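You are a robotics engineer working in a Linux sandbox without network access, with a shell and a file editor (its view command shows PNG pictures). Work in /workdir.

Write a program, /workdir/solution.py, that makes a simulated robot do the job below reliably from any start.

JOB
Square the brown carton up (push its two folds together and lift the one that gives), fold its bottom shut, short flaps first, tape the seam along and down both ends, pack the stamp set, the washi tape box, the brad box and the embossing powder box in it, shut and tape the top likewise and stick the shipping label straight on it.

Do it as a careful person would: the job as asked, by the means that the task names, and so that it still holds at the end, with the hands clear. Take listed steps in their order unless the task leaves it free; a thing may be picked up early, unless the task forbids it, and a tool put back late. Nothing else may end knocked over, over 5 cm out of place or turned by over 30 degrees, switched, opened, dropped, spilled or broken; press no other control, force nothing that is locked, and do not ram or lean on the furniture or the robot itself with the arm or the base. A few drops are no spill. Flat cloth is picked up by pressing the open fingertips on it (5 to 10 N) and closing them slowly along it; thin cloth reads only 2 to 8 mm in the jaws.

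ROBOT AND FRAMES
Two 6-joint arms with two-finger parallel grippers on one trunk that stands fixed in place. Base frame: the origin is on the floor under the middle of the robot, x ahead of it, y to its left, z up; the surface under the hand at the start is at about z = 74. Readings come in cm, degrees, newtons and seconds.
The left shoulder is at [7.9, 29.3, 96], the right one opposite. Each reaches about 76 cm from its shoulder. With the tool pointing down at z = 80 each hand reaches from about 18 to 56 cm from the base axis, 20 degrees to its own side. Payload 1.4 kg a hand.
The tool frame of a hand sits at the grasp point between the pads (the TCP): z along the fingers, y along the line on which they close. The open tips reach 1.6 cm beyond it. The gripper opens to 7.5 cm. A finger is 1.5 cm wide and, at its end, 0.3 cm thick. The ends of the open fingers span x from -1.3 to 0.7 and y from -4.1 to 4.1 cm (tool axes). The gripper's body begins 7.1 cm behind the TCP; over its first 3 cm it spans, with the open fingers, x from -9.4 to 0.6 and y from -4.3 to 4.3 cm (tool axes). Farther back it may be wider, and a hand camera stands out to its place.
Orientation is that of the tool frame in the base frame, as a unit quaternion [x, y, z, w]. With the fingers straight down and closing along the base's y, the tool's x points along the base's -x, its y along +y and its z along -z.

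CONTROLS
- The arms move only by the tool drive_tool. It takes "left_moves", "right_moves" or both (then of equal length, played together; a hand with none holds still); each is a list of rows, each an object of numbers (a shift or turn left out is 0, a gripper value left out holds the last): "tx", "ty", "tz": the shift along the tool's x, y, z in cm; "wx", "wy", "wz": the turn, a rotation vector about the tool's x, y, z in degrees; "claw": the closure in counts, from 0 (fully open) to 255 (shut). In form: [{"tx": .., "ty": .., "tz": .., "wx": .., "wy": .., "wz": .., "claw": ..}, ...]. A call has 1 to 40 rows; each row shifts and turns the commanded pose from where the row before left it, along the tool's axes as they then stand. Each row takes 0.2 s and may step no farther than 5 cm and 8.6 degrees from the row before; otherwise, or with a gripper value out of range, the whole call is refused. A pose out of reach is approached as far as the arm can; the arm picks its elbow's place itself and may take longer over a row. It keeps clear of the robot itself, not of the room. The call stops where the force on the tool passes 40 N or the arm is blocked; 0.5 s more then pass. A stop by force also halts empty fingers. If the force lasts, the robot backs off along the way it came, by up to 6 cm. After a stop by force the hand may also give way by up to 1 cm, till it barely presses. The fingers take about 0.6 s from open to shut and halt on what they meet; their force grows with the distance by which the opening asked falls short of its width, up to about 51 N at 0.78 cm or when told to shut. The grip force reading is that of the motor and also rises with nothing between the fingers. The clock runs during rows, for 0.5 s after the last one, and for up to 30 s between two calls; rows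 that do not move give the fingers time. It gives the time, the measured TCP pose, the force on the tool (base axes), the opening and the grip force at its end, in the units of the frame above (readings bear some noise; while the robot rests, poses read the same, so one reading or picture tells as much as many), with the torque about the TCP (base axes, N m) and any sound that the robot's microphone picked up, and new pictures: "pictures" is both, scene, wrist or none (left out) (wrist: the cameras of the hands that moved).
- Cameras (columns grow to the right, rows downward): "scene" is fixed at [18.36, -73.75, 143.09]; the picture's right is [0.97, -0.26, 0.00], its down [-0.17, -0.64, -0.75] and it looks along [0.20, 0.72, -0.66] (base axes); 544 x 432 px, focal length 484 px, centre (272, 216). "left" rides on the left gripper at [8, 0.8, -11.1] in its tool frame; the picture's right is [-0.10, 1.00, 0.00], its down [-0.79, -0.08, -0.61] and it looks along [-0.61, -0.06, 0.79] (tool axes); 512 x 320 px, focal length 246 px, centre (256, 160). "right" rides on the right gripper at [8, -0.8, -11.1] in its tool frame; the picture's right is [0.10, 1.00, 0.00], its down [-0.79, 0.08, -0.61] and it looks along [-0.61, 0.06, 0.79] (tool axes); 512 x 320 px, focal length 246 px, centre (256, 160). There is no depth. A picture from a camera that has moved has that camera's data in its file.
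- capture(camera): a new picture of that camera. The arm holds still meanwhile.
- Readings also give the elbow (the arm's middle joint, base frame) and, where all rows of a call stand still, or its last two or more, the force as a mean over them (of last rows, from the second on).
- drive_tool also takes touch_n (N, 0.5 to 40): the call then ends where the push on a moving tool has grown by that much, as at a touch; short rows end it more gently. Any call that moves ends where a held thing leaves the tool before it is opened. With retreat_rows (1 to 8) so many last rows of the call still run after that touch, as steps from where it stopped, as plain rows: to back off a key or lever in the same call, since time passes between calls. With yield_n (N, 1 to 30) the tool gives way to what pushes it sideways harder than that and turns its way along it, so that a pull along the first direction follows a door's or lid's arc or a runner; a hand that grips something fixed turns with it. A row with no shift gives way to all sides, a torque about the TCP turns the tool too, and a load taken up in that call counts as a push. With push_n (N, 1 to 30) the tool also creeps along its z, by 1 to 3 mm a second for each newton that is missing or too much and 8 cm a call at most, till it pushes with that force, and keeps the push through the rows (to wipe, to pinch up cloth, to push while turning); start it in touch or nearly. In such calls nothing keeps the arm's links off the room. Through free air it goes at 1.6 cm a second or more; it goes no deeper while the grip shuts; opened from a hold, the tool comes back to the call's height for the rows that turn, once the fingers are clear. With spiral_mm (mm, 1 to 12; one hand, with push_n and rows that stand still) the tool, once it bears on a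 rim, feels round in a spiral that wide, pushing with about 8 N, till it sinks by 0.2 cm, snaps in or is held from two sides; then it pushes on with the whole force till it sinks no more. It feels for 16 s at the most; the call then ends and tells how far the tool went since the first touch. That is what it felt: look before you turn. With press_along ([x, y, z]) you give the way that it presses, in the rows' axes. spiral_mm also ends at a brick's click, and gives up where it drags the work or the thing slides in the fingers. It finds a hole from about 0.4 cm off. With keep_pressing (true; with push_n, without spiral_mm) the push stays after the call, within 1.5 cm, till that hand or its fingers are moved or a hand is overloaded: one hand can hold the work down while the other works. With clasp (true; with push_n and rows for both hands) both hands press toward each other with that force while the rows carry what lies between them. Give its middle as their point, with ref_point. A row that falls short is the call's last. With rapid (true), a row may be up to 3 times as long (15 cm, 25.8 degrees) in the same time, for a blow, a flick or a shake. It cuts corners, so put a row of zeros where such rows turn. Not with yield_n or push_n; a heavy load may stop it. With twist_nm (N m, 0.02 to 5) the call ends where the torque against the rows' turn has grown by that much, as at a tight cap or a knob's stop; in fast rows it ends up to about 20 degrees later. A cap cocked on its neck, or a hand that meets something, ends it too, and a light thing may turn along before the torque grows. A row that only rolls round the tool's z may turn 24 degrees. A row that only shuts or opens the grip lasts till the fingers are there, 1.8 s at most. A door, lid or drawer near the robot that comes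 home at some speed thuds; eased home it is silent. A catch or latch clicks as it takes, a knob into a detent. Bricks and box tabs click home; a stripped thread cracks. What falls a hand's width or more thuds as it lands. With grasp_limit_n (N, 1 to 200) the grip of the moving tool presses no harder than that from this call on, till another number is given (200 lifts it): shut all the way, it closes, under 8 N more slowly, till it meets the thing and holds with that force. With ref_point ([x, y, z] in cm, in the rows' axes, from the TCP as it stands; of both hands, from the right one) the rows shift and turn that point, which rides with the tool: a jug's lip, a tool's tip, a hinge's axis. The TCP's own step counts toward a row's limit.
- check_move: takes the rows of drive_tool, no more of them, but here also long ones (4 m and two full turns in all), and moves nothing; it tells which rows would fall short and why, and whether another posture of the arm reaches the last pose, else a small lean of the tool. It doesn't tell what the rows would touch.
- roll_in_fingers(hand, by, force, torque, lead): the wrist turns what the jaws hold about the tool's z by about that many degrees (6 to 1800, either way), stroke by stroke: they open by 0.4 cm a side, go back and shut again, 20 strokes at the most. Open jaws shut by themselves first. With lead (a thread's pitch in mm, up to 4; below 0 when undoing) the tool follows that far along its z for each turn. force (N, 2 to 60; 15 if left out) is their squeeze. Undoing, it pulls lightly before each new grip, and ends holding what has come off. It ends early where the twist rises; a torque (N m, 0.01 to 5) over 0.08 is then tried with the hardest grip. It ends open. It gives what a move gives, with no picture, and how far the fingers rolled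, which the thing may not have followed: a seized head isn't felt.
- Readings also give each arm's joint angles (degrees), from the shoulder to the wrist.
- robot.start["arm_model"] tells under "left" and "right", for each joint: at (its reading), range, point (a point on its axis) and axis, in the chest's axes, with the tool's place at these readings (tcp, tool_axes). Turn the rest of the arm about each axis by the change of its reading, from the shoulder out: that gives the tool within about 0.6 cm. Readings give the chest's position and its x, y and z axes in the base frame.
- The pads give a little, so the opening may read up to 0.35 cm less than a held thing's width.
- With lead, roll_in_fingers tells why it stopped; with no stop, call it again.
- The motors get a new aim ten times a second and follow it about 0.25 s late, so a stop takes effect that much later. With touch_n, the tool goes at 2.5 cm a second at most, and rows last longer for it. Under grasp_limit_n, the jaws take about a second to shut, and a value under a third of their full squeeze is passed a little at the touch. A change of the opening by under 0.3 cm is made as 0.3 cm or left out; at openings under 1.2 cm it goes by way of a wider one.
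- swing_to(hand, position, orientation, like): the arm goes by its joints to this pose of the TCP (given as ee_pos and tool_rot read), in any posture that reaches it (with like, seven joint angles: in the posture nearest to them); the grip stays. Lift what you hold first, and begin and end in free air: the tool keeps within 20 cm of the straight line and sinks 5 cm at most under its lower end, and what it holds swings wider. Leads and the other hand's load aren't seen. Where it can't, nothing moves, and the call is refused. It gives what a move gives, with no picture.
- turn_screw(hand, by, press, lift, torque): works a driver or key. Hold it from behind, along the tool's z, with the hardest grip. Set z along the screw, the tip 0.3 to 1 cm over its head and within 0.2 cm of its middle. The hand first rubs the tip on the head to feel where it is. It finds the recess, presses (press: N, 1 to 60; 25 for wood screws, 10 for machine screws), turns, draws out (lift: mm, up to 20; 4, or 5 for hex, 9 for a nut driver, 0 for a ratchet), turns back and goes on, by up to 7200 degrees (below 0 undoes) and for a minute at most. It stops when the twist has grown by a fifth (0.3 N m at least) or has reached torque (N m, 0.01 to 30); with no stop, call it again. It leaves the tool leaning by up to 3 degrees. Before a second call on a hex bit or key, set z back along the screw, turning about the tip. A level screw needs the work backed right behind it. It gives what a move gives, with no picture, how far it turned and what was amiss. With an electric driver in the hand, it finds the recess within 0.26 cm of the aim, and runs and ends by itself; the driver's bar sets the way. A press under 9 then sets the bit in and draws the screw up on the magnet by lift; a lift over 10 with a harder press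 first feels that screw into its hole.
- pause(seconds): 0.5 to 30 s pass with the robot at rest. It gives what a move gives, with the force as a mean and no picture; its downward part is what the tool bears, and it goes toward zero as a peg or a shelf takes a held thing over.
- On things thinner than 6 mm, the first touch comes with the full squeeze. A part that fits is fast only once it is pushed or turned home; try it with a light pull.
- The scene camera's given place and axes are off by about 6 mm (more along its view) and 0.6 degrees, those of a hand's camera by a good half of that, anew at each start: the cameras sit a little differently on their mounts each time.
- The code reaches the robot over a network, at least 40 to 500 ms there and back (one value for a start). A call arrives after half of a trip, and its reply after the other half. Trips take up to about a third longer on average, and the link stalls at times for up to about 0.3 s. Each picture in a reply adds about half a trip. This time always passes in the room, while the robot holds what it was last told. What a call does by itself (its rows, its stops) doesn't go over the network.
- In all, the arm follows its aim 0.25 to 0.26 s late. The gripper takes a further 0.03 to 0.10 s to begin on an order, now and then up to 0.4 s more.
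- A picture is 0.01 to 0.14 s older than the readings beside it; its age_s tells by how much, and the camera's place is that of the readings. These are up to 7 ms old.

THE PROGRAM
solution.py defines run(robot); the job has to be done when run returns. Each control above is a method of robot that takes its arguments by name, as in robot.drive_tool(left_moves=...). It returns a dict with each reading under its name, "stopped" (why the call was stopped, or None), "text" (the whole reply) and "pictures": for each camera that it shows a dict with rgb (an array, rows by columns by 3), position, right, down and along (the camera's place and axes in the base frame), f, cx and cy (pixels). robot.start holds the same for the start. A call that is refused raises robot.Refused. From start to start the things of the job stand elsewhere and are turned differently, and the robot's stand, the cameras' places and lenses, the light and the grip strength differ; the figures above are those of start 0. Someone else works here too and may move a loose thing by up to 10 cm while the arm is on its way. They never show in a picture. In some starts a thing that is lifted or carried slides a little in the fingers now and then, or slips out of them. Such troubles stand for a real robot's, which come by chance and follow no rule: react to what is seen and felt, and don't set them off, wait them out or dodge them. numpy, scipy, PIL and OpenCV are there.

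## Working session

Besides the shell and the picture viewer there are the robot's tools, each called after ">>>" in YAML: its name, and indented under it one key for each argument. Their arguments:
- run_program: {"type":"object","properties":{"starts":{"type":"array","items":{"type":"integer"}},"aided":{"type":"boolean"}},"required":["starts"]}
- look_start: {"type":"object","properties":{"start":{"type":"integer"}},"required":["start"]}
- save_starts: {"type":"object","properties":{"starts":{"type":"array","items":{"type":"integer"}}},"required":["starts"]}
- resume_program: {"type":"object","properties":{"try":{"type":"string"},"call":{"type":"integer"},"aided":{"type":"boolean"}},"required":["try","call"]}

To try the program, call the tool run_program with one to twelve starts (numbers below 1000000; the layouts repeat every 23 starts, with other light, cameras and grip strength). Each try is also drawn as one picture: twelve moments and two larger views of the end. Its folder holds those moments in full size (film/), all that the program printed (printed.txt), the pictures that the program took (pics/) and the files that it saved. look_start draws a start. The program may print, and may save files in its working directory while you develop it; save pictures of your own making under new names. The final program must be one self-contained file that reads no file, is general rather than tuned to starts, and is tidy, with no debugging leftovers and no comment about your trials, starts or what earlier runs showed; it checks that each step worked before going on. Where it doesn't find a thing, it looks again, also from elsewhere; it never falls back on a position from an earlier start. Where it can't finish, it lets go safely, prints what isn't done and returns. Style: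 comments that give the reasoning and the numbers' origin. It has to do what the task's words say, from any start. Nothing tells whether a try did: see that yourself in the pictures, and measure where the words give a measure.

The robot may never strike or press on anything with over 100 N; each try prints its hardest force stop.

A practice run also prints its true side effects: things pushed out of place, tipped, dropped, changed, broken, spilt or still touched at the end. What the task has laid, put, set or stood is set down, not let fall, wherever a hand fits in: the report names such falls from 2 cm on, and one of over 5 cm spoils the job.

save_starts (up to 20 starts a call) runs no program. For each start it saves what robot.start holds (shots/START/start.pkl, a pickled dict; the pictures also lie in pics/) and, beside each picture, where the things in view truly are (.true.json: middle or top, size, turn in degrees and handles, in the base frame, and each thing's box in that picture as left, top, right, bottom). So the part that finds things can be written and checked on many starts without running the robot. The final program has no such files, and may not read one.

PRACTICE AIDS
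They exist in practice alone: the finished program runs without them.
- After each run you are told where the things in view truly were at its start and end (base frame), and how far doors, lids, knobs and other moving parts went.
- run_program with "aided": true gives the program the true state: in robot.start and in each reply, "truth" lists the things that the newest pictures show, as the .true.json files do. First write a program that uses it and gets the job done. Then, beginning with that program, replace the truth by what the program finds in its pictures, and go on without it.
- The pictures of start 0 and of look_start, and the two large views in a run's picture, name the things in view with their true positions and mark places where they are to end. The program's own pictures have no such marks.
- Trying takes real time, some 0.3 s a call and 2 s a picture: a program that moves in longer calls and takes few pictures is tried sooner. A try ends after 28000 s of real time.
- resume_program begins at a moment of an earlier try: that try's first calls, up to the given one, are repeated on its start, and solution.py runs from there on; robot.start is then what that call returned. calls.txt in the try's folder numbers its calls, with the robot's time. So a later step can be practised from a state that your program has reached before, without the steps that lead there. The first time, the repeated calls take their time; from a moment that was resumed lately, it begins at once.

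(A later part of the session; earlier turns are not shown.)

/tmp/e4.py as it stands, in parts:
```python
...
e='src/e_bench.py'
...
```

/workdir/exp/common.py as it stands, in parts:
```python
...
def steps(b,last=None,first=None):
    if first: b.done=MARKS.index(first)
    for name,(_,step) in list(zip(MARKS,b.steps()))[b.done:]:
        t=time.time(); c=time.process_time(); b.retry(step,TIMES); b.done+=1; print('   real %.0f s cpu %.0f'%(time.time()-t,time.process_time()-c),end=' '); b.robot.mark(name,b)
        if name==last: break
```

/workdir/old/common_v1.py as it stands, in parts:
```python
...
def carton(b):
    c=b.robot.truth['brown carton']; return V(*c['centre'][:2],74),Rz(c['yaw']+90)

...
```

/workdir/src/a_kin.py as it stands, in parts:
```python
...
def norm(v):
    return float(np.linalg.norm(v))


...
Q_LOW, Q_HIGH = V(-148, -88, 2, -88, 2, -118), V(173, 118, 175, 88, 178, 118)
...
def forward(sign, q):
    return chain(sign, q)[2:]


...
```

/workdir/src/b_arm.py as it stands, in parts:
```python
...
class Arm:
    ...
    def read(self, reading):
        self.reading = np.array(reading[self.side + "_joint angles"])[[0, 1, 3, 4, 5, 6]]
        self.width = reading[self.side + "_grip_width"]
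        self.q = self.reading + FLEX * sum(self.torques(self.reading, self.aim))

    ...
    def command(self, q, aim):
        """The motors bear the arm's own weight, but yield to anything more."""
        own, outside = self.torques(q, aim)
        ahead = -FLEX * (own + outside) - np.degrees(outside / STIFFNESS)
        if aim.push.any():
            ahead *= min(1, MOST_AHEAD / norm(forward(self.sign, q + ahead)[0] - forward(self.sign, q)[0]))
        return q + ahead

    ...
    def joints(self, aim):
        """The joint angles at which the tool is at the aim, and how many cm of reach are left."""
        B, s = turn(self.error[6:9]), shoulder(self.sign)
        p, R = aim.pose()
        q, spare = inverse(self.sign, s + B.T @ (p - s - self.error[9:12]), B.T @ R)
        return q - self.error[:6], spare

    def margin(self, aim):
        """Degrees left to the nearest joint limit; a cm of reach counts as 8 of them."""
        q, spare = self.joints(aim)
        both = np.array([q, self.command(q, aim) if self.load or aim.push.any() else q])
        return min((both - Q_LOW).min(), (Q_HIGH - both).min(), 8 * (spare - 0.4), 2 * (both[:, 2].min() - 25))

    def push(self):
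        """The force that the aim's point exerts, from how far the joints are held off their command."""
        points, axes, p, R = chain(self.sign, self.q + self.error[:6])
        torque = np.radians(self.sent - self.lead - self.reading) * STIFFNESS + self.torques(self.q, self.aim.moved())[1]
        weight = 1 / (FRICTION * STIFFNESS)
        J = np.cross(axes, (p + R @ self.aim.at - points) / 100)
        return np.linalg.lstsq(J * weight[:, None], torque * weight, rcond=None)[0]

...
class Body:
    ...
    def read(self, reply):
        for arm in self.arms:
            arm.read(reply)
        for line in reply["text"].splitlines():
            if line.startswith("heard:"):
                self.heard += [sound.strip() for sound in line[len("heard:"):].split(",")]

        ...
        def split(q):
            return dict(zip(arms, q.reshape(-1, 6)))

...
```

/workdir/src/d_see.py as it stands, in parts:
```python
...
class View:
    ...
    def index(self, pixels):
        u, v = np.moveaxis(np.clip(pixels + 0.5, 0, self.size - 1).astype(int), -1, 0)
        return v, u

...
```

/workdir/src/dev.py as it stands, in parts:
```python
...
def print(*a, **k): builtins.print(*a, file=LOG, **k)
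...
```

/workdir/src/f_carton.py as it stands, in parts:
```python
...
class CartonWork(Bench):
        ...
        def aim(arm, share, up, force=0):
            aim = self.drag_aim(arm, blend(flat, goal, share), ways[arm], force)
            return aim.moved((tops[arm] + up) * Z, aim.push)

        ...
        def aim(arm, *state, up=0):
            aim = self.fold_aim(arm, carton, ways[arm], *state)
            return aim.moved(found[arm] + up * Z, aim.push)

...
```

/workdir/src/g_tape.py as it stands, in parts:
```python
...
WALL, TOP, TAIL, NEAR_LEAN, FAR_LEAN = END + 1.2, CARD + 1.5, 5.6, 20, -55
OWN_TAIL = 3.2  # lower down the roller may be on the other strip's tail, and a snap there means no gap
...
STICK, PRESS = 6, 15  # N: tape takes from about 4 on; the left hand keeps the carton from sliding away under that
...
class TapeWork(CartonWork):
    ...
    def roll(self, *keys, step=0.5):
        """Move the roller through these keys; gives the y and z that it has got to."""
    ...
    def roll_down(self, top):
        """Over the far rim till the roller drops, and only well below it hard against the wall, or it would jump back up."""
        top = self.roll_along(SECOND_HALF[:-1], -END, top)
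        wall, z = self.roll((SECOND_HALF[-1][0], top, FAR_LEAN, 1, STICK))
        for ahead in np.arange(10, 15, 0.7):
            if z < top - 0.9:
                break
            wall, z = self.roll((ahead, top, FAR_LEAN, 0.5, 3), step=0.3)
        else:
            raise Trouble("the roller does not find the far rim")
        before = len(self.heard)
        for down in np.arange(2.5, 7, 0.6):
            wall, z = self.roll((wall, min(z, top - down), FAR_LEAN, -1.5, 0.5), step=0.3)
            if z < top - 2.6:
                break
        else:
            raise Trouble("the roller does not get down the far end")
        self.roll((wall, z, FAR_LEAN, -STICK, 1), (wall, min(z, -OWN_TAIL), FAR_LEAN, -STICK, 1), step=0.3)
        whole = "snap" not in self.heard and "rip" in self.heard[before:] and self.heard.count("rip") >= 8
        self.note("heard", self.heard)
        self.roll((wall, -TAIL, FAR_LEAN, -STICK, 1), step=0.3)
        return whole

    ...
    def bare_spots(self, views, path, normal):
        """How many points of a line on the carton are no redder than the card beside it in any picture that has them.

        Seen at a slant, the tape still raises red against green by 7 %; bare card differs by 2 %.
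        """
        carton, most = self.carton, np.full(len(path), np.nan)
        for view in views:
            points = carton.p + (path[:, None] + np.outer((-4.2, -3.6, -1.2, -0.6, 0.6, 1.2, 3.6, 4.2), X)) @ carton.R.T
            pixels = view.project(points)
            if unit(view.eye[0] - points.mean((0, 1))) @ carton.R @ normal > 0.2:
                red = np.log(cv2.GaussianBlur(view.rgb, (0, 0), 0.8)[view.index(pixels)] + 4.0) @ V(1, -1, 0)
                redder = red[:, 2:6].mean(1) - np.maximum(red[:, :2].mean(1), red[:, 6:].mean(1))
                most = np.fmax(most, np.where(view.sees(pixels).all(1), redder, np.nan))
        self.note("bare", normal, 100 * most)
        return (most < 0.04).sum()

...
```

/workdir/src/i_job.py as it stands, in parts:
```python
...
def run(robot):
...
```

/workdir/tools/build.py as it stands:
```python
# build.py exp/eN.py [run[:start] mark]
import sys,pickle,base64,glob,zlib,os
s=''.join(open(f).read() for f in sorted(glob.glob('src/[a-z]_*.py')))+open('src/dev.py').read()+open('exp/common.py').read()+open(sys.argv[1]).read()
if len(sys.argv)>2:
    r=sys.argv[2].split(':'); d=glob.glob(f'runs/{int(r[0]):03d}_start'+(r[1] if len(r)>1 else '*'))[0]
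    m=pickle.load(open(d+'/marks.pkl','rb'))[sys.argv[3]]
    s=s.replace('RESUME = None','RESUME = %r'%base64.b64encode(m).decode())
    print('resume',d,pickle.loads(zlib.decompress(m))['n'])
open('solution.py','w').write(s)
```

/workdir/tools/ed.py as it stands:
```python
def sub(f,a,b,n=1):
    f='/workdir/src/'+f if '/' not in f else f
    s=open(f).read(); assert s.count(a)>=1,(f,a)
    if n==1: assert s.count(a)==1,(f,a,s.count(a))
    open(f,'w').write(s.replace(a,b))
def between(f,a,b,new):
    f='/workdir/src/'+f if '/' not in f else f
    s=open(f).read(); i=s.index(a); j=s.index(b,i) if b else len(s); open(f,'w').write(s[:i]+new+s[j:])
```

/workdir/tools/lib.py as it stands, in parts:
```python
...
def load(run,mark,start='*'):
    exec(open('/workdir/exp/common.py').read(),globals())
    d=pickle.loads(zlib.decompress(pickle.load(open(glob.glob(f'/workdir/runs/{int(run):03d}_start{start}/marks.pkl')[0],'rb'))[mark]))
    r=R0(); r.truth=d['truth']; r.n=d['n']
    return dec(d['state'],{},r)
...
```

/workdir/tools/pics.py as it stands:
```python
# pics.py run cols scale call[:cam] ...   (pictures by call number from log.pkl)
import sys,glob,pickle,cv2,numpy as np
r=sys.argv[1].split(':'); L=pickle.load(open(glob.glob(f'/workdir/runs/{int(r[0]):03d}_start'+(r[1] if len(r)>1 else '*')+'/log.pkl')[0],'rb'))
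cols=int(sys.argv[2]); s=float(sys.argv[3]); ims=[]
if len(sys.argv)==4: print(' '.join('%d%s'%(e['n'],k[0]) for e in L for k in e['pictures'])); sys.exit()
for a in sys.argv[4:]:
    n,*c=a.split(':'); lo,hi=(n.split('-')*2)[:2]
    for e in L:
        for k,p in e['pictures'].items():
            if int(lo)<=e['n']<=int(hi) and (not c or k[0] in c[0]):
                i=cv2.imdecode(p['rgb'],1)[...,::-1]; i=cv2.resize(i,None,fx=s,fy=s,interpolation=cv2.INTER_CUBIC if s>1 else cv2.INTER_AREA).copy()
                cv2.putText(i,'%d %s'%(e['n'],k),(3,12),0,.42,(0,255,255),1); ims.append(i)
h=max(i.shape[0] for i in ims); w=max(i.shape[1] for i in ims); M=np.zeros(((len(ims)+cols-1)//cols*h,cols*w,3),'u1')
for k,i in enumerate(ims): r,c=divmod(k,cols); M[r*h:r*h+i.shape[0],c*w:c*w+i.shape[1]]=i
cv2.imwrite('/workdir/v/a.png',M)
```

```bash
cd /workdir && python - <<'EOF'
exec(open('tools/ed.py').read())
sub('g_tape.py','self.roll((wall, z, FAR_LEAN, -STICK, 1), (wall, min(z, -OWN_TAIL)','self.roll((wall, min(z, -1.5), FAR_LEAN, -STICK, 1), (wall, min(z, -OWN_TAIL)')
sub('g_tape.py','@ carton.R @ normal > 0.2:','@ carton.R @ normal > 0.3:')
sub('b_arm.py','''        """Degrees left to the nearest joint limit; a cm of reach counts as 8 of them."""
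        q, spare = self.joints(aim)
        both = np.array([q, self.command(q, aim) if self.load or aim.push.any() else q])
        return min((both - Q_LOW).min(), (Q_HIGH - both).min(), 8 * (spare - 0.4), 2 * (both[:, 2].min() - 25))
''','''        """Degrees left to the nearest joint limit; a cm of reach counts as 8 of them.

        A posture also has little margin where a push of F newtons bends it by 2.9 sqrt(F) cm, which counts as blocked.
        """
        q, spare = self.joints(aim)
        both = np.array([q, self.command(q, aim) if self.load or aim.push.any() else q])
        margin = min((both - Q_LOW).min(), (Q_HIGH - both).min(), 8 * (spare - 0.4), 2 * (both[:, 2].min() - 25))
        if 5 < norm(aim.push) < 12:
            bend = norm(forward(self.sign, both[1])[0] - forward(self.sign, q)[0])
            margin = min(margin, max(2.5, 8 * (2.9 * math.sqrt(norm(aim.push)) - bend)))
        return margin
''')
EOF
for s in 59 60; do grep -B7 -A12 "missed the stamp" runs/131_start$s/log.txt | sed 's/ t:.*//; s/; the commanded.*//' | cut -c1-140; echo; done; sed -n '/    def seize/,/^def backed/p' src/e_bench.py
```

```text
#443 reach 0 [-0.2 0.1 0.6] 
#447 seize stamp 4.8 [-0.0 -0.1 0.0] 
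#461 confirm stamp [0.1 -0.1 0.4] 0.99 
#465 reach 0 [0.2 0.2 2.2] 
#470 reach 0.9 [0.3 0.3 2.2] 
#472 reach -0.9 [0.3 0.3 2.1] 
#477 seize stamp 0 [-0.1 -0.4 2.0] 
Trying again: missed the stamp set
#488 watch C(42.4,-13.6,-1.9 s90) 0.48 [-3.0 -24.0 3.0 -24.0] true(42.9,-13.2,79.0,-2.3) s88 b:93/96/90/90
#492 relay stamp [25.6 3.3 85.4] 107 8 (right ((0 0 0) 4.0) ([25.6 -1.5 -90.0] 180)) 4.0 
#495 confirm stamp [0.0 0.1 0.1] 1 
#499 reach 0 [0.1 0.2 0.8] 
#502 seize stamp 4.8 [0.1 -0.1 -0.1] 
#517 confirm stamp [-0.2 -0.1 -0.4] 0.98 
#520 reach 0 [0.1 0.0 0.7] 
#522 seize stamp 4.8 [0.1 0.0 -0.0] 
#526 watch C(42.4,-13.8,-2.0 s90) 0.28 [-3.0 -24.0 3.0 -24.0] true(42.9,-13.2,79.0,-2.3) s88 b:93/96/90/90
#534 slot stamp [0.2 0.1 0.0] 
#537 inside stamp 36.5 
   real 135 s cpu 15 MARK stamp 537 t 987.8

#446 watch C(40.4,-28.1,14.2 s90) 0.49 [0.0 -26.0 0.0 -26.0] true(40.2,-27.6,79.0,13.9) s89 b:94/96/90/90
#446 flaps [0.0 -27.0 0.0 -24.0] true(40.2,-27.6,79.0,13.9) s89 b:94/96/90/90
   real 112 s cpu 19 MARK spread 446 t 895.4
#450 relay stamp [35.2 -3.4 1.1] 40 8 (left ((-15 0 208) 2.0) ([33.7 -4.0 -30.0] 0)) 3.0 
#453 confirm stamp [-0.1 0.0 -0.2] 0.99 
#455 reach 0 [-0.1 -0.0 0.6] 
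#457 seize stamp 0 [-0.2 -0.0 -0.4] 
Trying again: missed the stamp set
#466 watch C(40.4,-28.2,14.0 s90) 0.47 [0.0 -27.0 0.0 -24.0] true(40.2,-27.6,79.0,13.9) s89 b:94/96/90/90
#470 relay stamp [31.9 -11.1 1.9] 41 1 (left ((15 0 180) -0.23) ([31.2 -9.0 30.0] 180)) 0.77 
#473 confirm stamp [-0.0 -0.1 0.2] 0.98 
#475 reach 0 [-0.1 0.1 0.5] 
#477 seize stamp 4.8 [0.1 0.2 -0.2] 
#493 confirm stamp [0.0 0.0 0.1] 0.99 
#497 reach 0 [-0.2 0.0 1.0] 
#501 seize stamp 4.8 [0.2 0.0 -0.0] 
#505 watch C(40.4,-28.3,13.9 s90) 0.39 [0.0 -27.0 0.0 -24.0] true(40.2,-27.6,79.0,13.9) s89 b:94/96/90/90
#512 slot stamp [-0.5 -0.0 0.1] 
#515 inside stamp 35.2 
   real 83 s cpu 11 MARK stamp 515 t 1036.4

    def seize(self, arm, thing, aim, opening, width, squeeze=FULL_GRIP):
        """Grip a thing that is so wide; aim(place) is where the hand goes for it."""
        self.go({arm: backed(aim(thing.place()), 10)}, {arm: opening})
        self.confirm(thing, arm)
        for aside in (0, 0.9, -0.9):  # if a finger comes to stand on the thing, a little to either side
            goal = aim(thing.place())
            goal = goal.moved(aside * goal.R[:, 1])
            self.move({arm: backed(goal, 3)})
            self.settle(arm)
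            self.move({arm: backed(goal, 0.6)}, step=1)
            self.note("reach", aside, (goal.p - arm.point()) @ goal.R)
            if (goal.p - arm.point()) @ goal.R[:, 2] < 1.4:
                break
        self.move({arm: goal})
        self.settle(arm)
        arm.release = opening
        self.grip({arm: 0}, grasp_limit_n=squeeze)
        self.note("seize", thing, arm.width, arm.point() - arm.aim.p)
        if not width - 0.7 < arm.width < width + 0.5:
            self.let_go(arm, opening)
            raise Trouble("missed the " + thing.name)

    def let_go(self, arm, opening):
        arm.load, arm.cargo, arm.release, self.put_back = None, NOTHING, opening, None
        self.grip({arm: opening})
        arm.release = None
        self.move({arm: backed(arm.aim, 6)})

    def cramped(self, arm):
        return min(clearance(arm.balls(), self.obstacles()), self.room({arm: arm.q}, [])) < 2.5

    def back_off(self, arm):
        """Draw the hand out into free air, by the way that has the most room."""
        def rate(aim):
            rating = self.rate(arm, [aim], self.obstacles(), (), arm.width)
            return min(rating, self.room({arm: arm.joints(aim)[0]}, [])) if rating > -9 else rating

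        for _ in range(3):
            if not self.cramped(arm):
                return
            p, R = arm.pose()
            ways = [back * R[:, 2] + up * Z for back, up in ((-5, 3), (-5, 0), (0, 5), (-2, 2), (-2, 0))]
            ways += [up * Z + 4 * side for up in (2, 0) for side in (arm.sign * Y, X, -X)]
            with contextlib.suppress(Stopped):
                self.move({arm: max((Aim(p + way, R, O) for way in ways), key=rate)}, step=1.2)

    def recover(self):
        """After a step went wrong: hands clear and empty, and nothing about the carton taken for granted."""
        self.watched = []
        with contextlib.suppress(Stopped):  # both at once: a push that is left alone would shear or shift the carton
            self.move({arm: Aim(*arm.pose(), O) for arm in self.arms})
        for arm in self.arms:
            if arm.release:
                self.let_go(arm, arm.release)
            self.back_off(arm)
            if arm.adrift:
                self.realign(arm)
        if self.put_back:
            self.put_back()
        self.park(*self.arms)


def backed(aim, by):
```

```bash
cd /workdir && cat src/h_pack.py
```

```text
# --------------------------------------------------------------------- packing

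# For each box: its place in the carton with the hand's lean to the robot, and the grip (pitch, and how far off its
# middle). These leave the most room between the hand, the walls and the boxes before it, and keep the wrist's motor
# off the far long flap. The low boxes go under one short flap and the other end stays empty, so both can bend deep.
SLOTS = dict(zip(GOODS, (((3.2, -5.6, 18), (10, 2)), ((-2.6, 2.8, -8), (-6, -2)),
                         ((-2.4, -6.3, 0), (12, 1.6)), ((3.3, 2.8, 15), (-3, -2.1)))))
SQUEEZE = 30  # N on a box: enough to straighten it in the jaws, while the full 51 N or more can crack it
DROOP = 10  # degrees by which the label hangs below the fingers' line


class PackWork(TapeWork):
    def __init__(self, robot):
        super().__init__(robot)
        self.lifted = []  # the boxes that have been held over the carton
        self.label_stage = "on the feeder"

    @staticmethod
    def box_aim(thing, p, R, way):
        """The fingers 1.9 cm deep on the box's long sides; the jaws straighten a box that lies askew in them."""
        pitch, along, turned = way
        I = R @ Rz(turned)
        return Aim(p + R @ V(along * np.sign(cos(turned)), 0, thing.height - 0.3), I @ Ry(pitch) @ DOWN, O)

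    def rate_grip(self, arm, thing, place, way):
        aim = self.box_aim(thing, *thing.on_table(place), way)
        return self.rate(arm, [aim, backed(aim, 3), backed(aim, 10), aim.moved(7 * Z)], self.obstacles(thing)[1:], (), 6.8)

    def slot_aims(self, carton, thing):
        """From above the flaps down to the floor."""
        (x, y, tilt), grip = SLOTS[thing.name]
        _, width, height = thing.solids[0][1]
        z = CARD - HEIGHT / 2 + height / 2 * cos(tilt) + width / 2 * abs(sin(tilt))
        return [self.box_aim(thing, carton.p + carton.R @ V(x * across, y * along, z + up), carton.R @ Ry(-lean) @ Rz(90), (*grip, 0))
                for across, along, up, lean in ((0.1, 0.7, 17.5, 22), (0.2, 0.85, 11, 4 + tilt / 3), (1, 1, 5, tilt), (1, 1, 0, tilt))]

    def rate_packing(self, carton):
        """Best where the right hand reaches in and a hand's width is left between the carton and the boxes."""
        goods = [self.things[name] for name in GOODS]
        aims = [aim for thing in goods for aim in self.slot_aims(carton, thing)]
        waiting = [box for thing in goods if thing.p is not None for box in thing.boxes()]
        return min(self.rate(self.right, aims, self.obstacles(self.carton)[1:], (), 5),
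                   max(clearance(carton.balls(), waiting) / 4 - 0.5, 0.1))

    def pick(self, arm, thing, way):
        self.seize(arm, thing, lambda place: self.box_aim(thing, *thing.on_table(place), way), 7.3, thing.solids[0][1][1], SQUEEZE)
        p, R = arm.aim.pose()
        balls = thing.boxes()[0].balls()
        arm.cargo, arm.release = np.c_[(balls[:, :3] - p) @ R, balls[:, 3]], None
        self.put_back = functools.partial(self.set_down, arm, thing, arm.aim, thing.place())
        self.move({arm: arm.aim.moved(7 * Z)})

    def set_down(self, arm, thing, aim, place):
        if arm.width > 1.5:
            self.go({arm: aim.moved(7 * Z)}, but=[thing])
            self.move({arm: aim.moved(1.5 * Z)})
            self.settle(arm)
            self.move({arm: aim.moved(-0.3 * Z)}, step=0.6)
            thing.p, thing.R = thing.on_table(place)
        self.let_go(arm, 6.5)

    def plan_direct(self, thing, place):
        ways = [(*SLOTS[thing.name][1], turned) for turned in (0, 180)]
        return best(ways, lambda way: self.rate_grip(self.right, thing, place, way), 3)

    def grips(self, thing, place):
        """The good ways for either hand to take a box, each with its rating."""
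        arms = [arm for arm in self.arms if norm((place - shoulder(arm.sign))[:2]) < 68]
        grips = [(arm, (-pitch, 0, turned + skew)) for skew in (0, 15, -15, 28, -28) for pitch in (0, 15, 30, -15, 45, -30)
                 for turned in (0, 180) for arm in arms]
        for arm, way in grips:
            rating = self.rate_grip(arm, thing, place, way) - abs(wrap(way[2], 180)) / 25
            if rating > -0.3:
                yield arm, way, rating

    def relay(self, thing):
        """Set a box down where the right hand can take it the way it has to go in; False if there is no way to."""
        start, boxes = thing.place(), self.obstacles(thing)[1:] + STAND
        grips = sorted(self.grips(thing, start), key=lambda g: -min(g[2], 2.5))[:8]
        spots = [V(x, y, TABLE + 2) for x in np.arange(self.near_edge + 5, 58, 2.5) for y in np.arange(-44, start[1] + 12, 2.5)]
        spots = [p for p in spots if grips and clearance(V(*p, 6)[None], boxes) > 0]
        spots.sort(key=lambda p: norm(p[:2] - start[:2]))
        goals = [place for p in spots for place in (V(*p[:2], yaw) for yaw in range(-90, 90, 30))
                 if self.plan_direct(thing, place)[1] > 2]

        def rate(option):
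            (arm, way, rating), goal, turned = option
            return min(rating + 1, self.rate_grip(arm, thing, goal, (way[0], 0, turned)))

        option, rating = best(itertools.product(grips, goals, (0, 180)), rate, 2.2)
        self.note("relay", thing, start, len(goals), len(grips), option and (option[0][0].side, option[0][1:], option[1:]), rating)
        if rating < 0:
            return False
        (arm, way, _), goal, turned = option
        self.park(self.other(arm))
        self.pick(arm, thing, way)
        self.set_down(arm, thing, self.box_aim(thing, *thing.on_table(goal), (way[0], 0, turned)), goal)
        return True

    @staticmethod
    def pull_aim(arm, thing, shift, way, share, up=0.0, force=0.0):
        """The back of the shut fingertips on a box's top, near its trailing edge so that it does not tip."""
        pitch, swing, roll = way
        room = np.array(thing.solids[0][1][:2]) / 2 - 1.2
        p = thing.p + thing.height * Z - unit(shift) * (room / (np.abs(unit(shift) @ thing.R)[:2] + 1e-6)).min()
        out = Rz(math.degrees(math.atan2(*(thing.p - shoulder(arm.sign))[1::-1])) + swing)
        return Aim(p + share * shift + up * Z, out @ Ry(-pitch) @ Rz(roll) @ DOWN, TIP,
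                   force * (0.5 * min(share, 1) * unit(shift) - Z))

    def rate_spot(self, thing, place):
        """By the best grip there; a place that is only nearer to the middle of the hands' reach is worth a little, too."""
        nearer = (norm(thing.p[:2] - (35, -5)) - norm(place[:2] - (35, -5))) / 20
        return max(nearer, best(self.grips(thing, place), lambda grip: grip[2], 2.5)[1])

    def make_room(self):
        """Slide the box that is nearest to the carton farther off."""
        balls = self.carton.balls()

        def gap(thing, place):
            return clearance(balls, [Box(*thing.on_table(place), thing.solids[0][1])])

        goods = [self.things[name] for name in GOODS if self.things[name].p is not None]
        if goods:
            thing = min(goods, key=lambda thing: gap(thing, thing.place()))
            self.watch(thing, self.left)
            self.pull(thing, lambda place: min(self.rate_spot(thing, place), (gap(thing, place) - gap(thing, thing.place())) / 3))

    def pull(self, thing, worth):
        """Slide a box under a fingertip to a place that is worth more."""
        start, boxes = thing.place(), self.obstacles(thing)[1:]
        corners = np.c_[thing.boxes()[0].corners(), np.zeros(8)]
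        gap = min(1, clearance(corners, boxes) - 0.2)

        def hand(option):
            shift, arm, way = option
            return self.rate(arm, [self.pull_aim(arm, thing, shift, way, *key) for key in ((0, 0, 4), (1, 0, 4), (0, 6), (1, 6))], boxes)

        def plan(shift):
            goal = start + shift
            if goal[0] < self.near_edge + 5 or min(clearance(corners + k * V(*shift, 0), boxes) for k in (0.3, 0.6, 1)) < gap:
                return None, -9
            ways = itertools.product([shift], self.arms, itertools.product((25, 40, 55, 65), (0, 30, -30), (90, -90)))
            option, rating = best(ways, hand, 2.5)
            return option, min(rating, worth(goal)) if rating > 0 else rating

        shifts = [Rz(angle) @ V(far, 0, 0) for far in (6, 10, 14) for angle in (180, 150, 210, 120, 240, 90, 270, 60, 300, 30, 330, 0)]
        option, rating = best(map(plan, shifts), lambda plan: plan[1], 2.2)[0]
        self.note("pull", thing, start, option and (option[0], option[1].side, option[2]), rating)
        if rating < 0:
            raise Trouble("the %s is out of reach" % thing.name)
        shift, arm, way = option

        def aim(*key):
            return self.pull_aim(arm, thing, shift, way, *key)

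        self.park(self.other(arm))
        self.go({arm: aim(0, 6)}, {arm: 0})
        self.confirm(thing, arm)
        self.move({arm: aim(0, 1)})
        self.settle(arm)
        top = self.land({arm: aim(0)})[arm]
        self.move({arm: [aim(0, top, 4), aim(0.2, top, 4), aim(1, top, 4), aim(1, top)]}, step=0.7)
        self.move({arm: aim(1, 6)})
        thing.p = thing.p + shift

    def fetch(self, thing):
        """Get a box into the right hand."""
        for _ in range(6):
            self.watch(thing, min(self.arms, key=lambda a: norm(shoulder(a.sign) - thing.p)))
            way, rating = self.plan_direct(thing, thing.place())
            if rating > 0.8:
                self.park(self.left)
                return self.pick(self.right, thing, way)
            if not self.relay(thing):
                self.pull(thing, functools.partial(self.rate_spot, thing))
        raise Trouble("the right hand cannot take the " + thing.name)

    def lower(self, thing):
        """Set the box on the carton's floor; if it lands on a neighbour or a flap, try a little beside."""
        arm = self.right
        self.go({arm: self.slot_aims(self.carton, thing)[0]}, but=[thing])
        self.watch_carton(arm, views=self.look(arm))
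        carton = self.carton
        above, entry, hover, floor = aims = self.slot_aims(carton, thing)
        if self.rate(arm, aims, self.obstacles(carton, thing)[1:], (), 5) < -0.5:
            raise Trouble("the carton is not where it was")
        self.lifted.append(thing)
        self.move({arm: above})
        self.settle(arm)
        self.move({arm: entry}, step=1.2)
        for aside in np.sign(SLOTS[thing.name][0][0]) * V(0, 0.6, -0.6, 1.1):
            self.move({arm: hover.moved(aside * carton.R[:, 0])}, step=1.2)
            self.settle(arm, within=0.3)
            self.move({arm: floor.moved(aside * carton.R[:, 0])}, step=0.8)
            self.note("slot", thing, carton.R.T @ (arm.point() - arm.aim.p))
            if arm.point()[2] < floor.p[2] + 1.6:
                break
        else:
            self.move({arm: [hover, entry, above]}, step=1.5)
            raise Trouble("the %s does not go down" % thing.name)
        if thing.name == [*GOODS][-1]:  # the last one has come down clear of the first, and is slid up to it
            down, along = arm.aim, carton.R[:, 1]
            self.move({arm: [down.moved(0.3 * Z), down.moved(0.3 * Z - 2.2 * along), down.moved(-1.6 * along)]}, step=0.5)
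            self.note("slid", carton.R.T @ (arm.point() - arm.aim.p))
        arm.cargo, self.put_back, arm.release = NOTHING, None, arm.width + 1.1
        self.grip({arm: arm.release})
        arm.release = None
        self.move({arm: [arm.aim.moved(2.5 * Z), hover, entry, above]}, step=1.5)

    def top_inside(self, thing, view):
        """Where the box's top shows through the opening: points 0.25 cm apart, in the carton's frame."""
        carton, z = self.carton, CARD + 2 * thing.height - HEIGHT / 2
        grid = np.array(list(itertools.product(np.arange(-6.5, 6.6, 0.25), np.arange(-9.5, 9.6, 0.25), [z])))
        points = carton.p + grid @ carton.R.T
        shown = (view.shows(thing.name, points) & ~carton.hides(view.eye[0], points, -1)).reshape(53, 77).astype(np.uint8)
        for operation, size in ((cv2.MORPH_OPEN, 2), (cv2.MORPH_CLOSE, 3), (cv2.MORPH_OPEN, 5)):  # dark card is speckled
            shown = cv2.morphologyEx(shown, operation, np.ones((size, size)))
        return grid[shown.ravel() > 0]

    def in_carton(self, thing):
        """Whether a third of the box's top (10 square cm) shows, from where the hand is or from somewhere else."""
        for attempt in range(4):
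            for view in self.peer(self.right, self.carton.corners(), 28, 42, lean=0.25) if attempt else self.look(self.right):
                self.note("inside", thing, len(self.top_inside(thing, view)) / 16)
                if len(self.top_inside(thing, view)) / 16 > 10:
                    return True
        return False

    def pack(self, thing):
        self.know_carton()
        if thing not in self.lifted or not self.in_carton(thing):
            self.bring(self.rate_packing, (15, 5, 25), V(40, -20), 0)
            self.fetch(thing)
            self.lower(thing)
            if not self.in_carton(thing):
                raise Trouble("the %s is not in the carton" % thing.name)
        thing.p = None

    @staticmethod
    def shove_aim(carton, thing, x, y, up=0.0):
        """The fingers' straight edges on a box's left end, leaning so that the slanted ones clear the wall."""
        z, tilt = CARD + 2 * thing.height - HEIGHT / 2 - 0.9 + up, 0.6 * SLOTS[thing.name][0][2]
        return Aim(carton.p + carton.R @ V(x, y, z), carton.R @ Ry(-tilt) @ Rz(90) @ Ry(-3 - 4.3 * y) @ DOWN, V(0.7, 0, 1.6))

    def close_up(self):
        """Shove the tall boxes up to the low ones, so that the left short flap can pass them."""
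        self.know_carton()
        arm, carton, goods = self.right, self.carton, [self.things[name] for name in GOODS]
        for tall, low in ((goods[1], goods[2]), (goods[3], goods[0])):
            above = self.slot_aims(carton, tall)[0].moved(-2 * carton.R[:, 1])
            home = GOODS[tall.name][0] + GOODS[low.name][0] - LENGTH / 2
            self.go({arm: above}, {arm: 0})
            self.check_carton()
            # Each time the fingers come down farther behind the box and are sent farther on: the soft arm lags by 1 cm.
            for beyond, past in ((0.7, 0.4), (1.1, 1), (1.5, 1.6), (1.1, 1.6)):
                top, x, end = self.top_inside(tall, self.look(arm)[0]), SLOTS[tall.name][0][0], 6.4
                if len(top) > 30:
                    least, most = np.quantile(top, (0.03, 0.97), axis=0)
                    x, end = np.clip((least[0] + most[0]) / 2, -3.4, 3.4), most[1] + 0.2
                self.note("end", tall, x, end, len(top))
                if end < home + 0.6:
                    break
                aim, start = functools.partial(self.shove_aim, carton, tall, x), min(end + beyond, 7.7)
                # Two tips, one near each corner, keep the box straight; a single one would spin it.
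                self.move({arm: [aim(start - 1, 9), aim(start, 2)]}, step=1.5, claws={arm: 2.7})
                self.settle(arm)
                self.move({arm: aim(start)}, step=0.6)
                self.note("down", carton.R.T @ (arm.point() - arm.aim.p))
                self.move({arm: aim(home - past)}, step=0.5)
                self.note("shoved", carton.R.T @ (arm.point() - arm.aim.p))
                self.move({arm: [aim(home + 1), aim(home + 1.5, 9)]}, step=1.5)
                self.move({arm: above}, claws={arm: 0})
                self.settle(arm)
        self.watched = []

    # ------------------------------------------------------------------ labelling

    @staticmethod
    def label_aim(p, R, x, z, pitch):
        """The fingers one above the other, pointing along the label."""
        return Aim(p + R @ V(x, 0, z), R @ Ry(-pitch) @ Rz(-90) @ DOWN, O)

    def laying_aims(self, carton):
        """The label hangs from the fingers, so its far end lands first and the hand backs away as it sinks."""
        top, R = carton.p + (HEIGHT / 2 + CARD) * Z, carton.R @ Rz(-90)
        return [self.label_aim(top, R, x, z, 55) for x, z in ((-2.5, 13), (-2.5, 9), (-3, 7), (-4, 5), (-5, 3), (-5.5, 1.6))]

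    @staticmethod
    def dab_aim(carton, x, y, up=0.0, force=0.0):
        return Aim(carton.p + carton.R @ V(x, y, HEIGHT / 2 + CARD + up), carton.R @ Ry(-28) @ Rx(10) @ DOWN, TIP, -force * Z)

    def rate_labelling(self, carton):
        boxes, aims = self.obstacles(self.carton), self.laying_aims(carton)
        return min(self.rate(self.left, aims[::5] + [aims[-1].moved(4 * carton.R[:, 1])], boxes),
                   self.rate(self.right, [self.dab_aim(carton, *key) for key in ((0, -12, 6), (2.5, 4.5), (-2.5, -4.5))], boxes))

    def peel_label(self):
        """Pinch the edge that stands off the feeder, and draw the label off its backing."""
        left, label = self.left, self.label
        self.watch(label, left)

        def pinch(back, up=0.0):
            R = label.R if label.R[0, 0] > 0 else label.R @ Rz(180)
            return self.label_aim(label.p, R, -5.7 - back, 0.4 + up, 62)

        self.go({left: pinch(7, 3.5)}, {left: 3})
        self.verify("label", label.p, self.look(left)[0].shows("white", label.p + (CUBE * (9, 6, 0)) @ label.R.T).mean() >= 0.5)
        self.move({left: pinch(3, 0.6)})
        self.settle(left)
        self.move({left: pinch(0)}, step=0.8)
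        self.settle(left)
        self.grip({left: 0}, grasp_limit_n=FULL_GRIP)
        self.label_stage = "in the hand"
        self.move({left: [pinch(3, 1.5), pinch(8, 5), pinch(12, 12)]}, step=0.8)
        self.note("peeled", left.width)
        left.cargo = np.array([(0, 0, z, 4) for z in (4, 8)], float)

    def find_label(self, pose, spread):
        """How far the label is off where it should be, by the right hand's camera; pose(offsets) gives its place."""
        label, (p, R), views = self.label, pose(O), []
        for _ in range(3):
            views += self.peer(self.right, p + label.parts[0][1] @ R.T, 22, 38, unit(-R[:, 2] - Z), 0.3)
            x = O
            for within in (5, 2):
                sights = sights_of(label, views, within, pose(x))
                x = fit_pose(sights, pose, x, spread)
            self.note("label", x, agreement(sights, *pose(x)), len(views))
            if agreement(sights, *pose(x)) > 0.33:
                return x
        return None

    def lay_label(self):
        """It sticks to the lower finger too, so the right hand pins it while the left one lets go."""
        left, right, carton = self.left, self.right, self.carton
        aims = self.laying_aims(carton)
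        self.go({left: aims[0].moved(3 * Z)}, pace=0.6)
        p, R = left.pose()

        def hanging(x):
            axes = R @ frame(Y, Z) @ Rz(x[0]) @ Ry(DROOP + x[2])
            return p + R @ V(x[1], 0, 1) + 4.8 * axes[:, 0], axes

        off = self.find_label(hanging, V(15, 1.5, 15))
        if off is None and self.update(self.label, self.peer(right, self.label.p[None], 24, 55) + self.look(self.scene), [4]):
            self.label_stage, left.cargo = "on the feeder", NOTHING
            raise Trouble("the label has not come off")
        if off is not None and abs(off[0]) > 9:  # it has turned in the fingers; its droop alone can look like 5 degrees
            aims = [Aim(aim.p + aim.R[:, 2], aim.R @ Ry(-off[0]), V(off[1], 0, 1)) for aim in aims]
        self.go({right: self.dab_aim(carton, 0, -14, 6)}, {right: 0})
        self.check_carton()
        left.cargo = NOTHING
        self.move({left: aims[0]})
        self.settle(left)
        self.move({left: aims[1:]}, step=0.7)
        self.label_stage = "laid"
        self.move({right: [self.dab_aim(carton, 0, 0, *key) for key in ((4,), (0,), (0, 10))]}, step=1)
        self.grip({left: 1.2})
        self.move({left: [aims[-1].moved(4 * carton.R[:, 1]), aims[-1].moved(8 * carton.R[:, 1] + 5 * Z)]}, step=0.8)
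        self.move({right: [self.dab_aim(carton, 0, 0), self.dab_aim(carton, 0, 0, 3)]})
        self.park(left)

    def stick_label(self):
        if self.label_stage == "on the feeder":
            self.bring(self.rate_labelling, (25, 15, 35), V(40, -14))
            self.peel_label()
        if not self.watched:
            self.watch_carton(self.right)
        if self.label_stage == "in the hand":
            self.lay_label()
        # Wiping would drag the carton along, so the label is dabbed down.
        self.go({self.right: self.dab_aim(self.carton, 0, 0, 3)}, {self.right: 0})
        for x, y in ((0, 4.3), (2.3, 4.3), (2.3, -4.3), (-2.3, -4.3), (-2.3, 4.3)):
            self.move({self.right: [self.dab_aim(self.carton, x, y, *key) for key in ((3,), (0,), (0, 7), (0,), (3,))]}, step=1.5)
        self.watch_carton(self.right)
        top, R = self.carton.p + (HEIGHT / 2 + CARD) * Z, self.carton.R @ Rz(90)
        off = self.find_label(lambda x: (top + R @ V(x[1], x[2], 0), R @ Rz(x[0])), V(20, 3, 3))
        if off is None or abs(off[0]) > 10:
            raise Trouble("the label does not lie straight on the carton")
```

```bash
cd /workdir && python tools/pics.py 131:59 3 0.8 459-461 477-488 && cp v/a.png v/b.png; python tools/pics.py 131:60 3 0.8 449-453 458-470; python -c "
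import cv2,numpy as np
a,b=cv2.imread('v/b.png'),cv2.imread('v/a.png'); w=min(a.shape[1],b.shape[1]); cv2.imwrite('v/a.png',np.vstack([a[:346,:w],b[:346,:w]]))"; python - <<'EOF'
import pickle
for s,lo,hi in ((59,440,495),(60,446,472)):
    L=pickle.load(open('runs/131_start%d/log.pkl'%s,'rb'))
    print([(e['n'],[(round(t['centre'][0],1),round(t['centre'][1],1),t.get('yaw')) for t in e['truth'] if t['name']=='stamp set']) for e in L if lo<e['n']<hi and any(t['name']=='stamp set' for t in e['truth'])])
EOF
grep -B12 "missed the stamp" runs/131_start59/log.txt | grep relay | cut -c1-150
```

```text
[(457, [(28.3, -1.3, -90.0)]), (458, [(28.3, -1.3, -90.0)]), (461, [(28.3, -1.3, -90.0)]), (485, [(26.0, 3.4, -94.0)]), (487, [(26.0, 3.4, -94.0)]), (488, [(26.0, 3.4, -94.0)]), (491, [(26.0, 3.4, -94.0)]), (492, [(26.0, 3.4, -94.0)])]
[(449, [(34.9, -3.1, 1.0)]), (450, [(34.9, -3.1, 1.0)]), (453, [(34.9, -3.1, 1.0)]), (463, [(31.7, -10.8, 3.0)]), (465, [(31.7, -10.8, 3.0)]), (466, [(31.7, -10.8, 3.0)]), (469, [(31.7, -10.8, 3.0)]), (470, [(31.7, -10.8, 3.0)])]
#435 relay stamp [31.2 10.9 -41.8] 108 8 (left ((-15 0 0) 4.0) ([28.1 -1.5 -90.0] 0)) 3.1 
```

View /workdir/v/a.png

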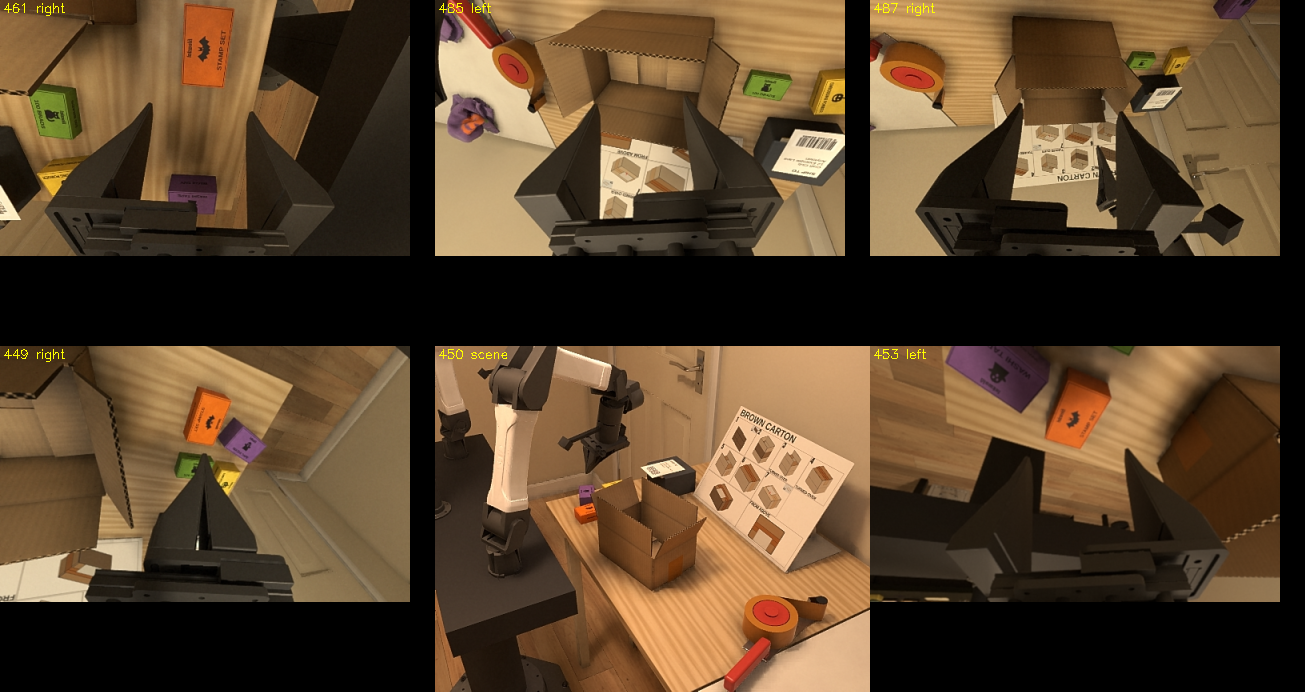

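```bash
cd /workdir && export OMP_NUM_THREADS=1 OPENBLAS_NUM_THREADS=1; python tools/world.py 9,6 2>&1 | tail -4 | cut -c1-200; cat > exp/t2.py <<'EOF'
QUIET=()
def main(b):
    steps(b,'shut1')
EOF
python tools/build.py exp/t2.py; cat > tools/tube.py <<'EOF'
import sys,re,glob
for d in sorted(glob.glob('runs/%s_start*'%sys.argv[1])):
    t=open(d+'/log.txt').read(); t=t[t.index('MARK square'):] if 'MARK square' in t else ''
    t=t.split('MARK shut1')[0]; out=[]; last=None; run=[]
    for l in t.split('\n'):
        m=re.search(r'pair (\w)\w+ .*true\(\S+,(\S+)\) s(\d+) b:',l)
        if m:
            if m[1]!=last: run=[]; out.append((m[1],run)); last=m[1]
            run.append(int(m[3])); continue
        if 'flat' in l: last='x'
        m=re.search(r'(carried|watch C\S+ s(\d+)).*true\S+ s(\d+)',l)
        if m and not any(o[0] in 'lr' for o in out): out.append(('c' if m[1]=='carried' else 'w'+m[2]+'/',[int(m[3])]))
        if 'Trying' in l: out.append(('['+l[14:40]+']',[]))
    print(d[-2:],' '.join(k+(str(v[0]) if len(v)==1 else '%d>%d(%d)'%(v[0],min(v),len(v)) if v else '') for k,v in out[:16]))
EOF
python tools/tube.py 131
```

```text
9 ok 32s calls 530 rows 4752 pics 158 | drag C(42,-26,-0) | bring -47.0 C(42,-20,15) 2.2 | bring -0.1 C(44,-18,35) 2.7 | bring -34.5 C(40,-20,-5) 2.5 | bring -0.4 C(42,-20,-5) 3.1 | bring 0.1 C(42,-28
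6 ok 32s calls 510 rows 4535 pics 148 | bring -8.6 C(42,-16,-5) 2.5 | bring -59.3 C(40,-14,15) 3.1 | bring -1.1 C(44,-18,35) 2.7 | bring -0.9 C(40,-14,-5) 3.4 | bring 0.1 C(40,-22,15) 2.1 | bring -0.1
43 c92 c92 w89/91 c91 c91 w89/91 r91>90(8) l90>90(9) r87>87(8) l87>87(2) l87 r87 l87 r87
49 c86 c86 w87/86 c89 c89 w90/89 r89>88(7) l87>87(8) r86>86(7) l86>86(4) l87 r87 l87 r87
52 c87 c88 w90/88 c89 c89 w90/89 c88 c88 w90/88 r88>87(7) l87>85(9) r84>84(8) l86>86(5) l87 r87 l87
53 c92 c92 w93/92 c92 c91 w90/91 r90>89(6) l88>87(9) r86>86(8) l86>86(4) l87 r87 l87 r87
55 c86 c86 w87/86 c87 c86 w87/85 r85>83(8) l81>71(10) [the flaps jam] r75>72(15) [the flaps jam] l77>53(6) r57>42(7) l44>42(2) l35 r35
56 c91 c90 w89/90 c89 c89 w89/89 r89>87(7) l84>81(12) r83>83(9) l85>85(6) l87 r87 l87 r87
57 c90 c92 w93/92 r89>88(8) l87>85(10) r84>84(8) l86>86(7) l87 r87 l87 r87
58 c91 c91 w89/91 c90 c89 w89/89 r88>87(6) l85>85(9) r83>83(7) l86>86(5) l87 r87 l87 r87
59 c86 c86 w87/86 c88 c87 w87/87 r87>87(8) l87>87(8) r86>86(7) l87>87(5) l87 r87 l87 r87
60 c87 c88 w87/88 c90 c90 w90/90 r90>88(8) l87>85(9) r85>85(9) l86>86(5) l87 r87 l87 r87
61 c92 c92 w92/92 c92 c92 w92/92 r91>89(6) l88>88(8) r86>86(7) l86>86(2) l87 r87 l87 r87
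62 c86 c87 w89/87 c89 c88 w89/88 c89 c89 w92/89 r88>87(8) l86>86(9) r85>85(7) l86>86(4) l87 r87 l87
```

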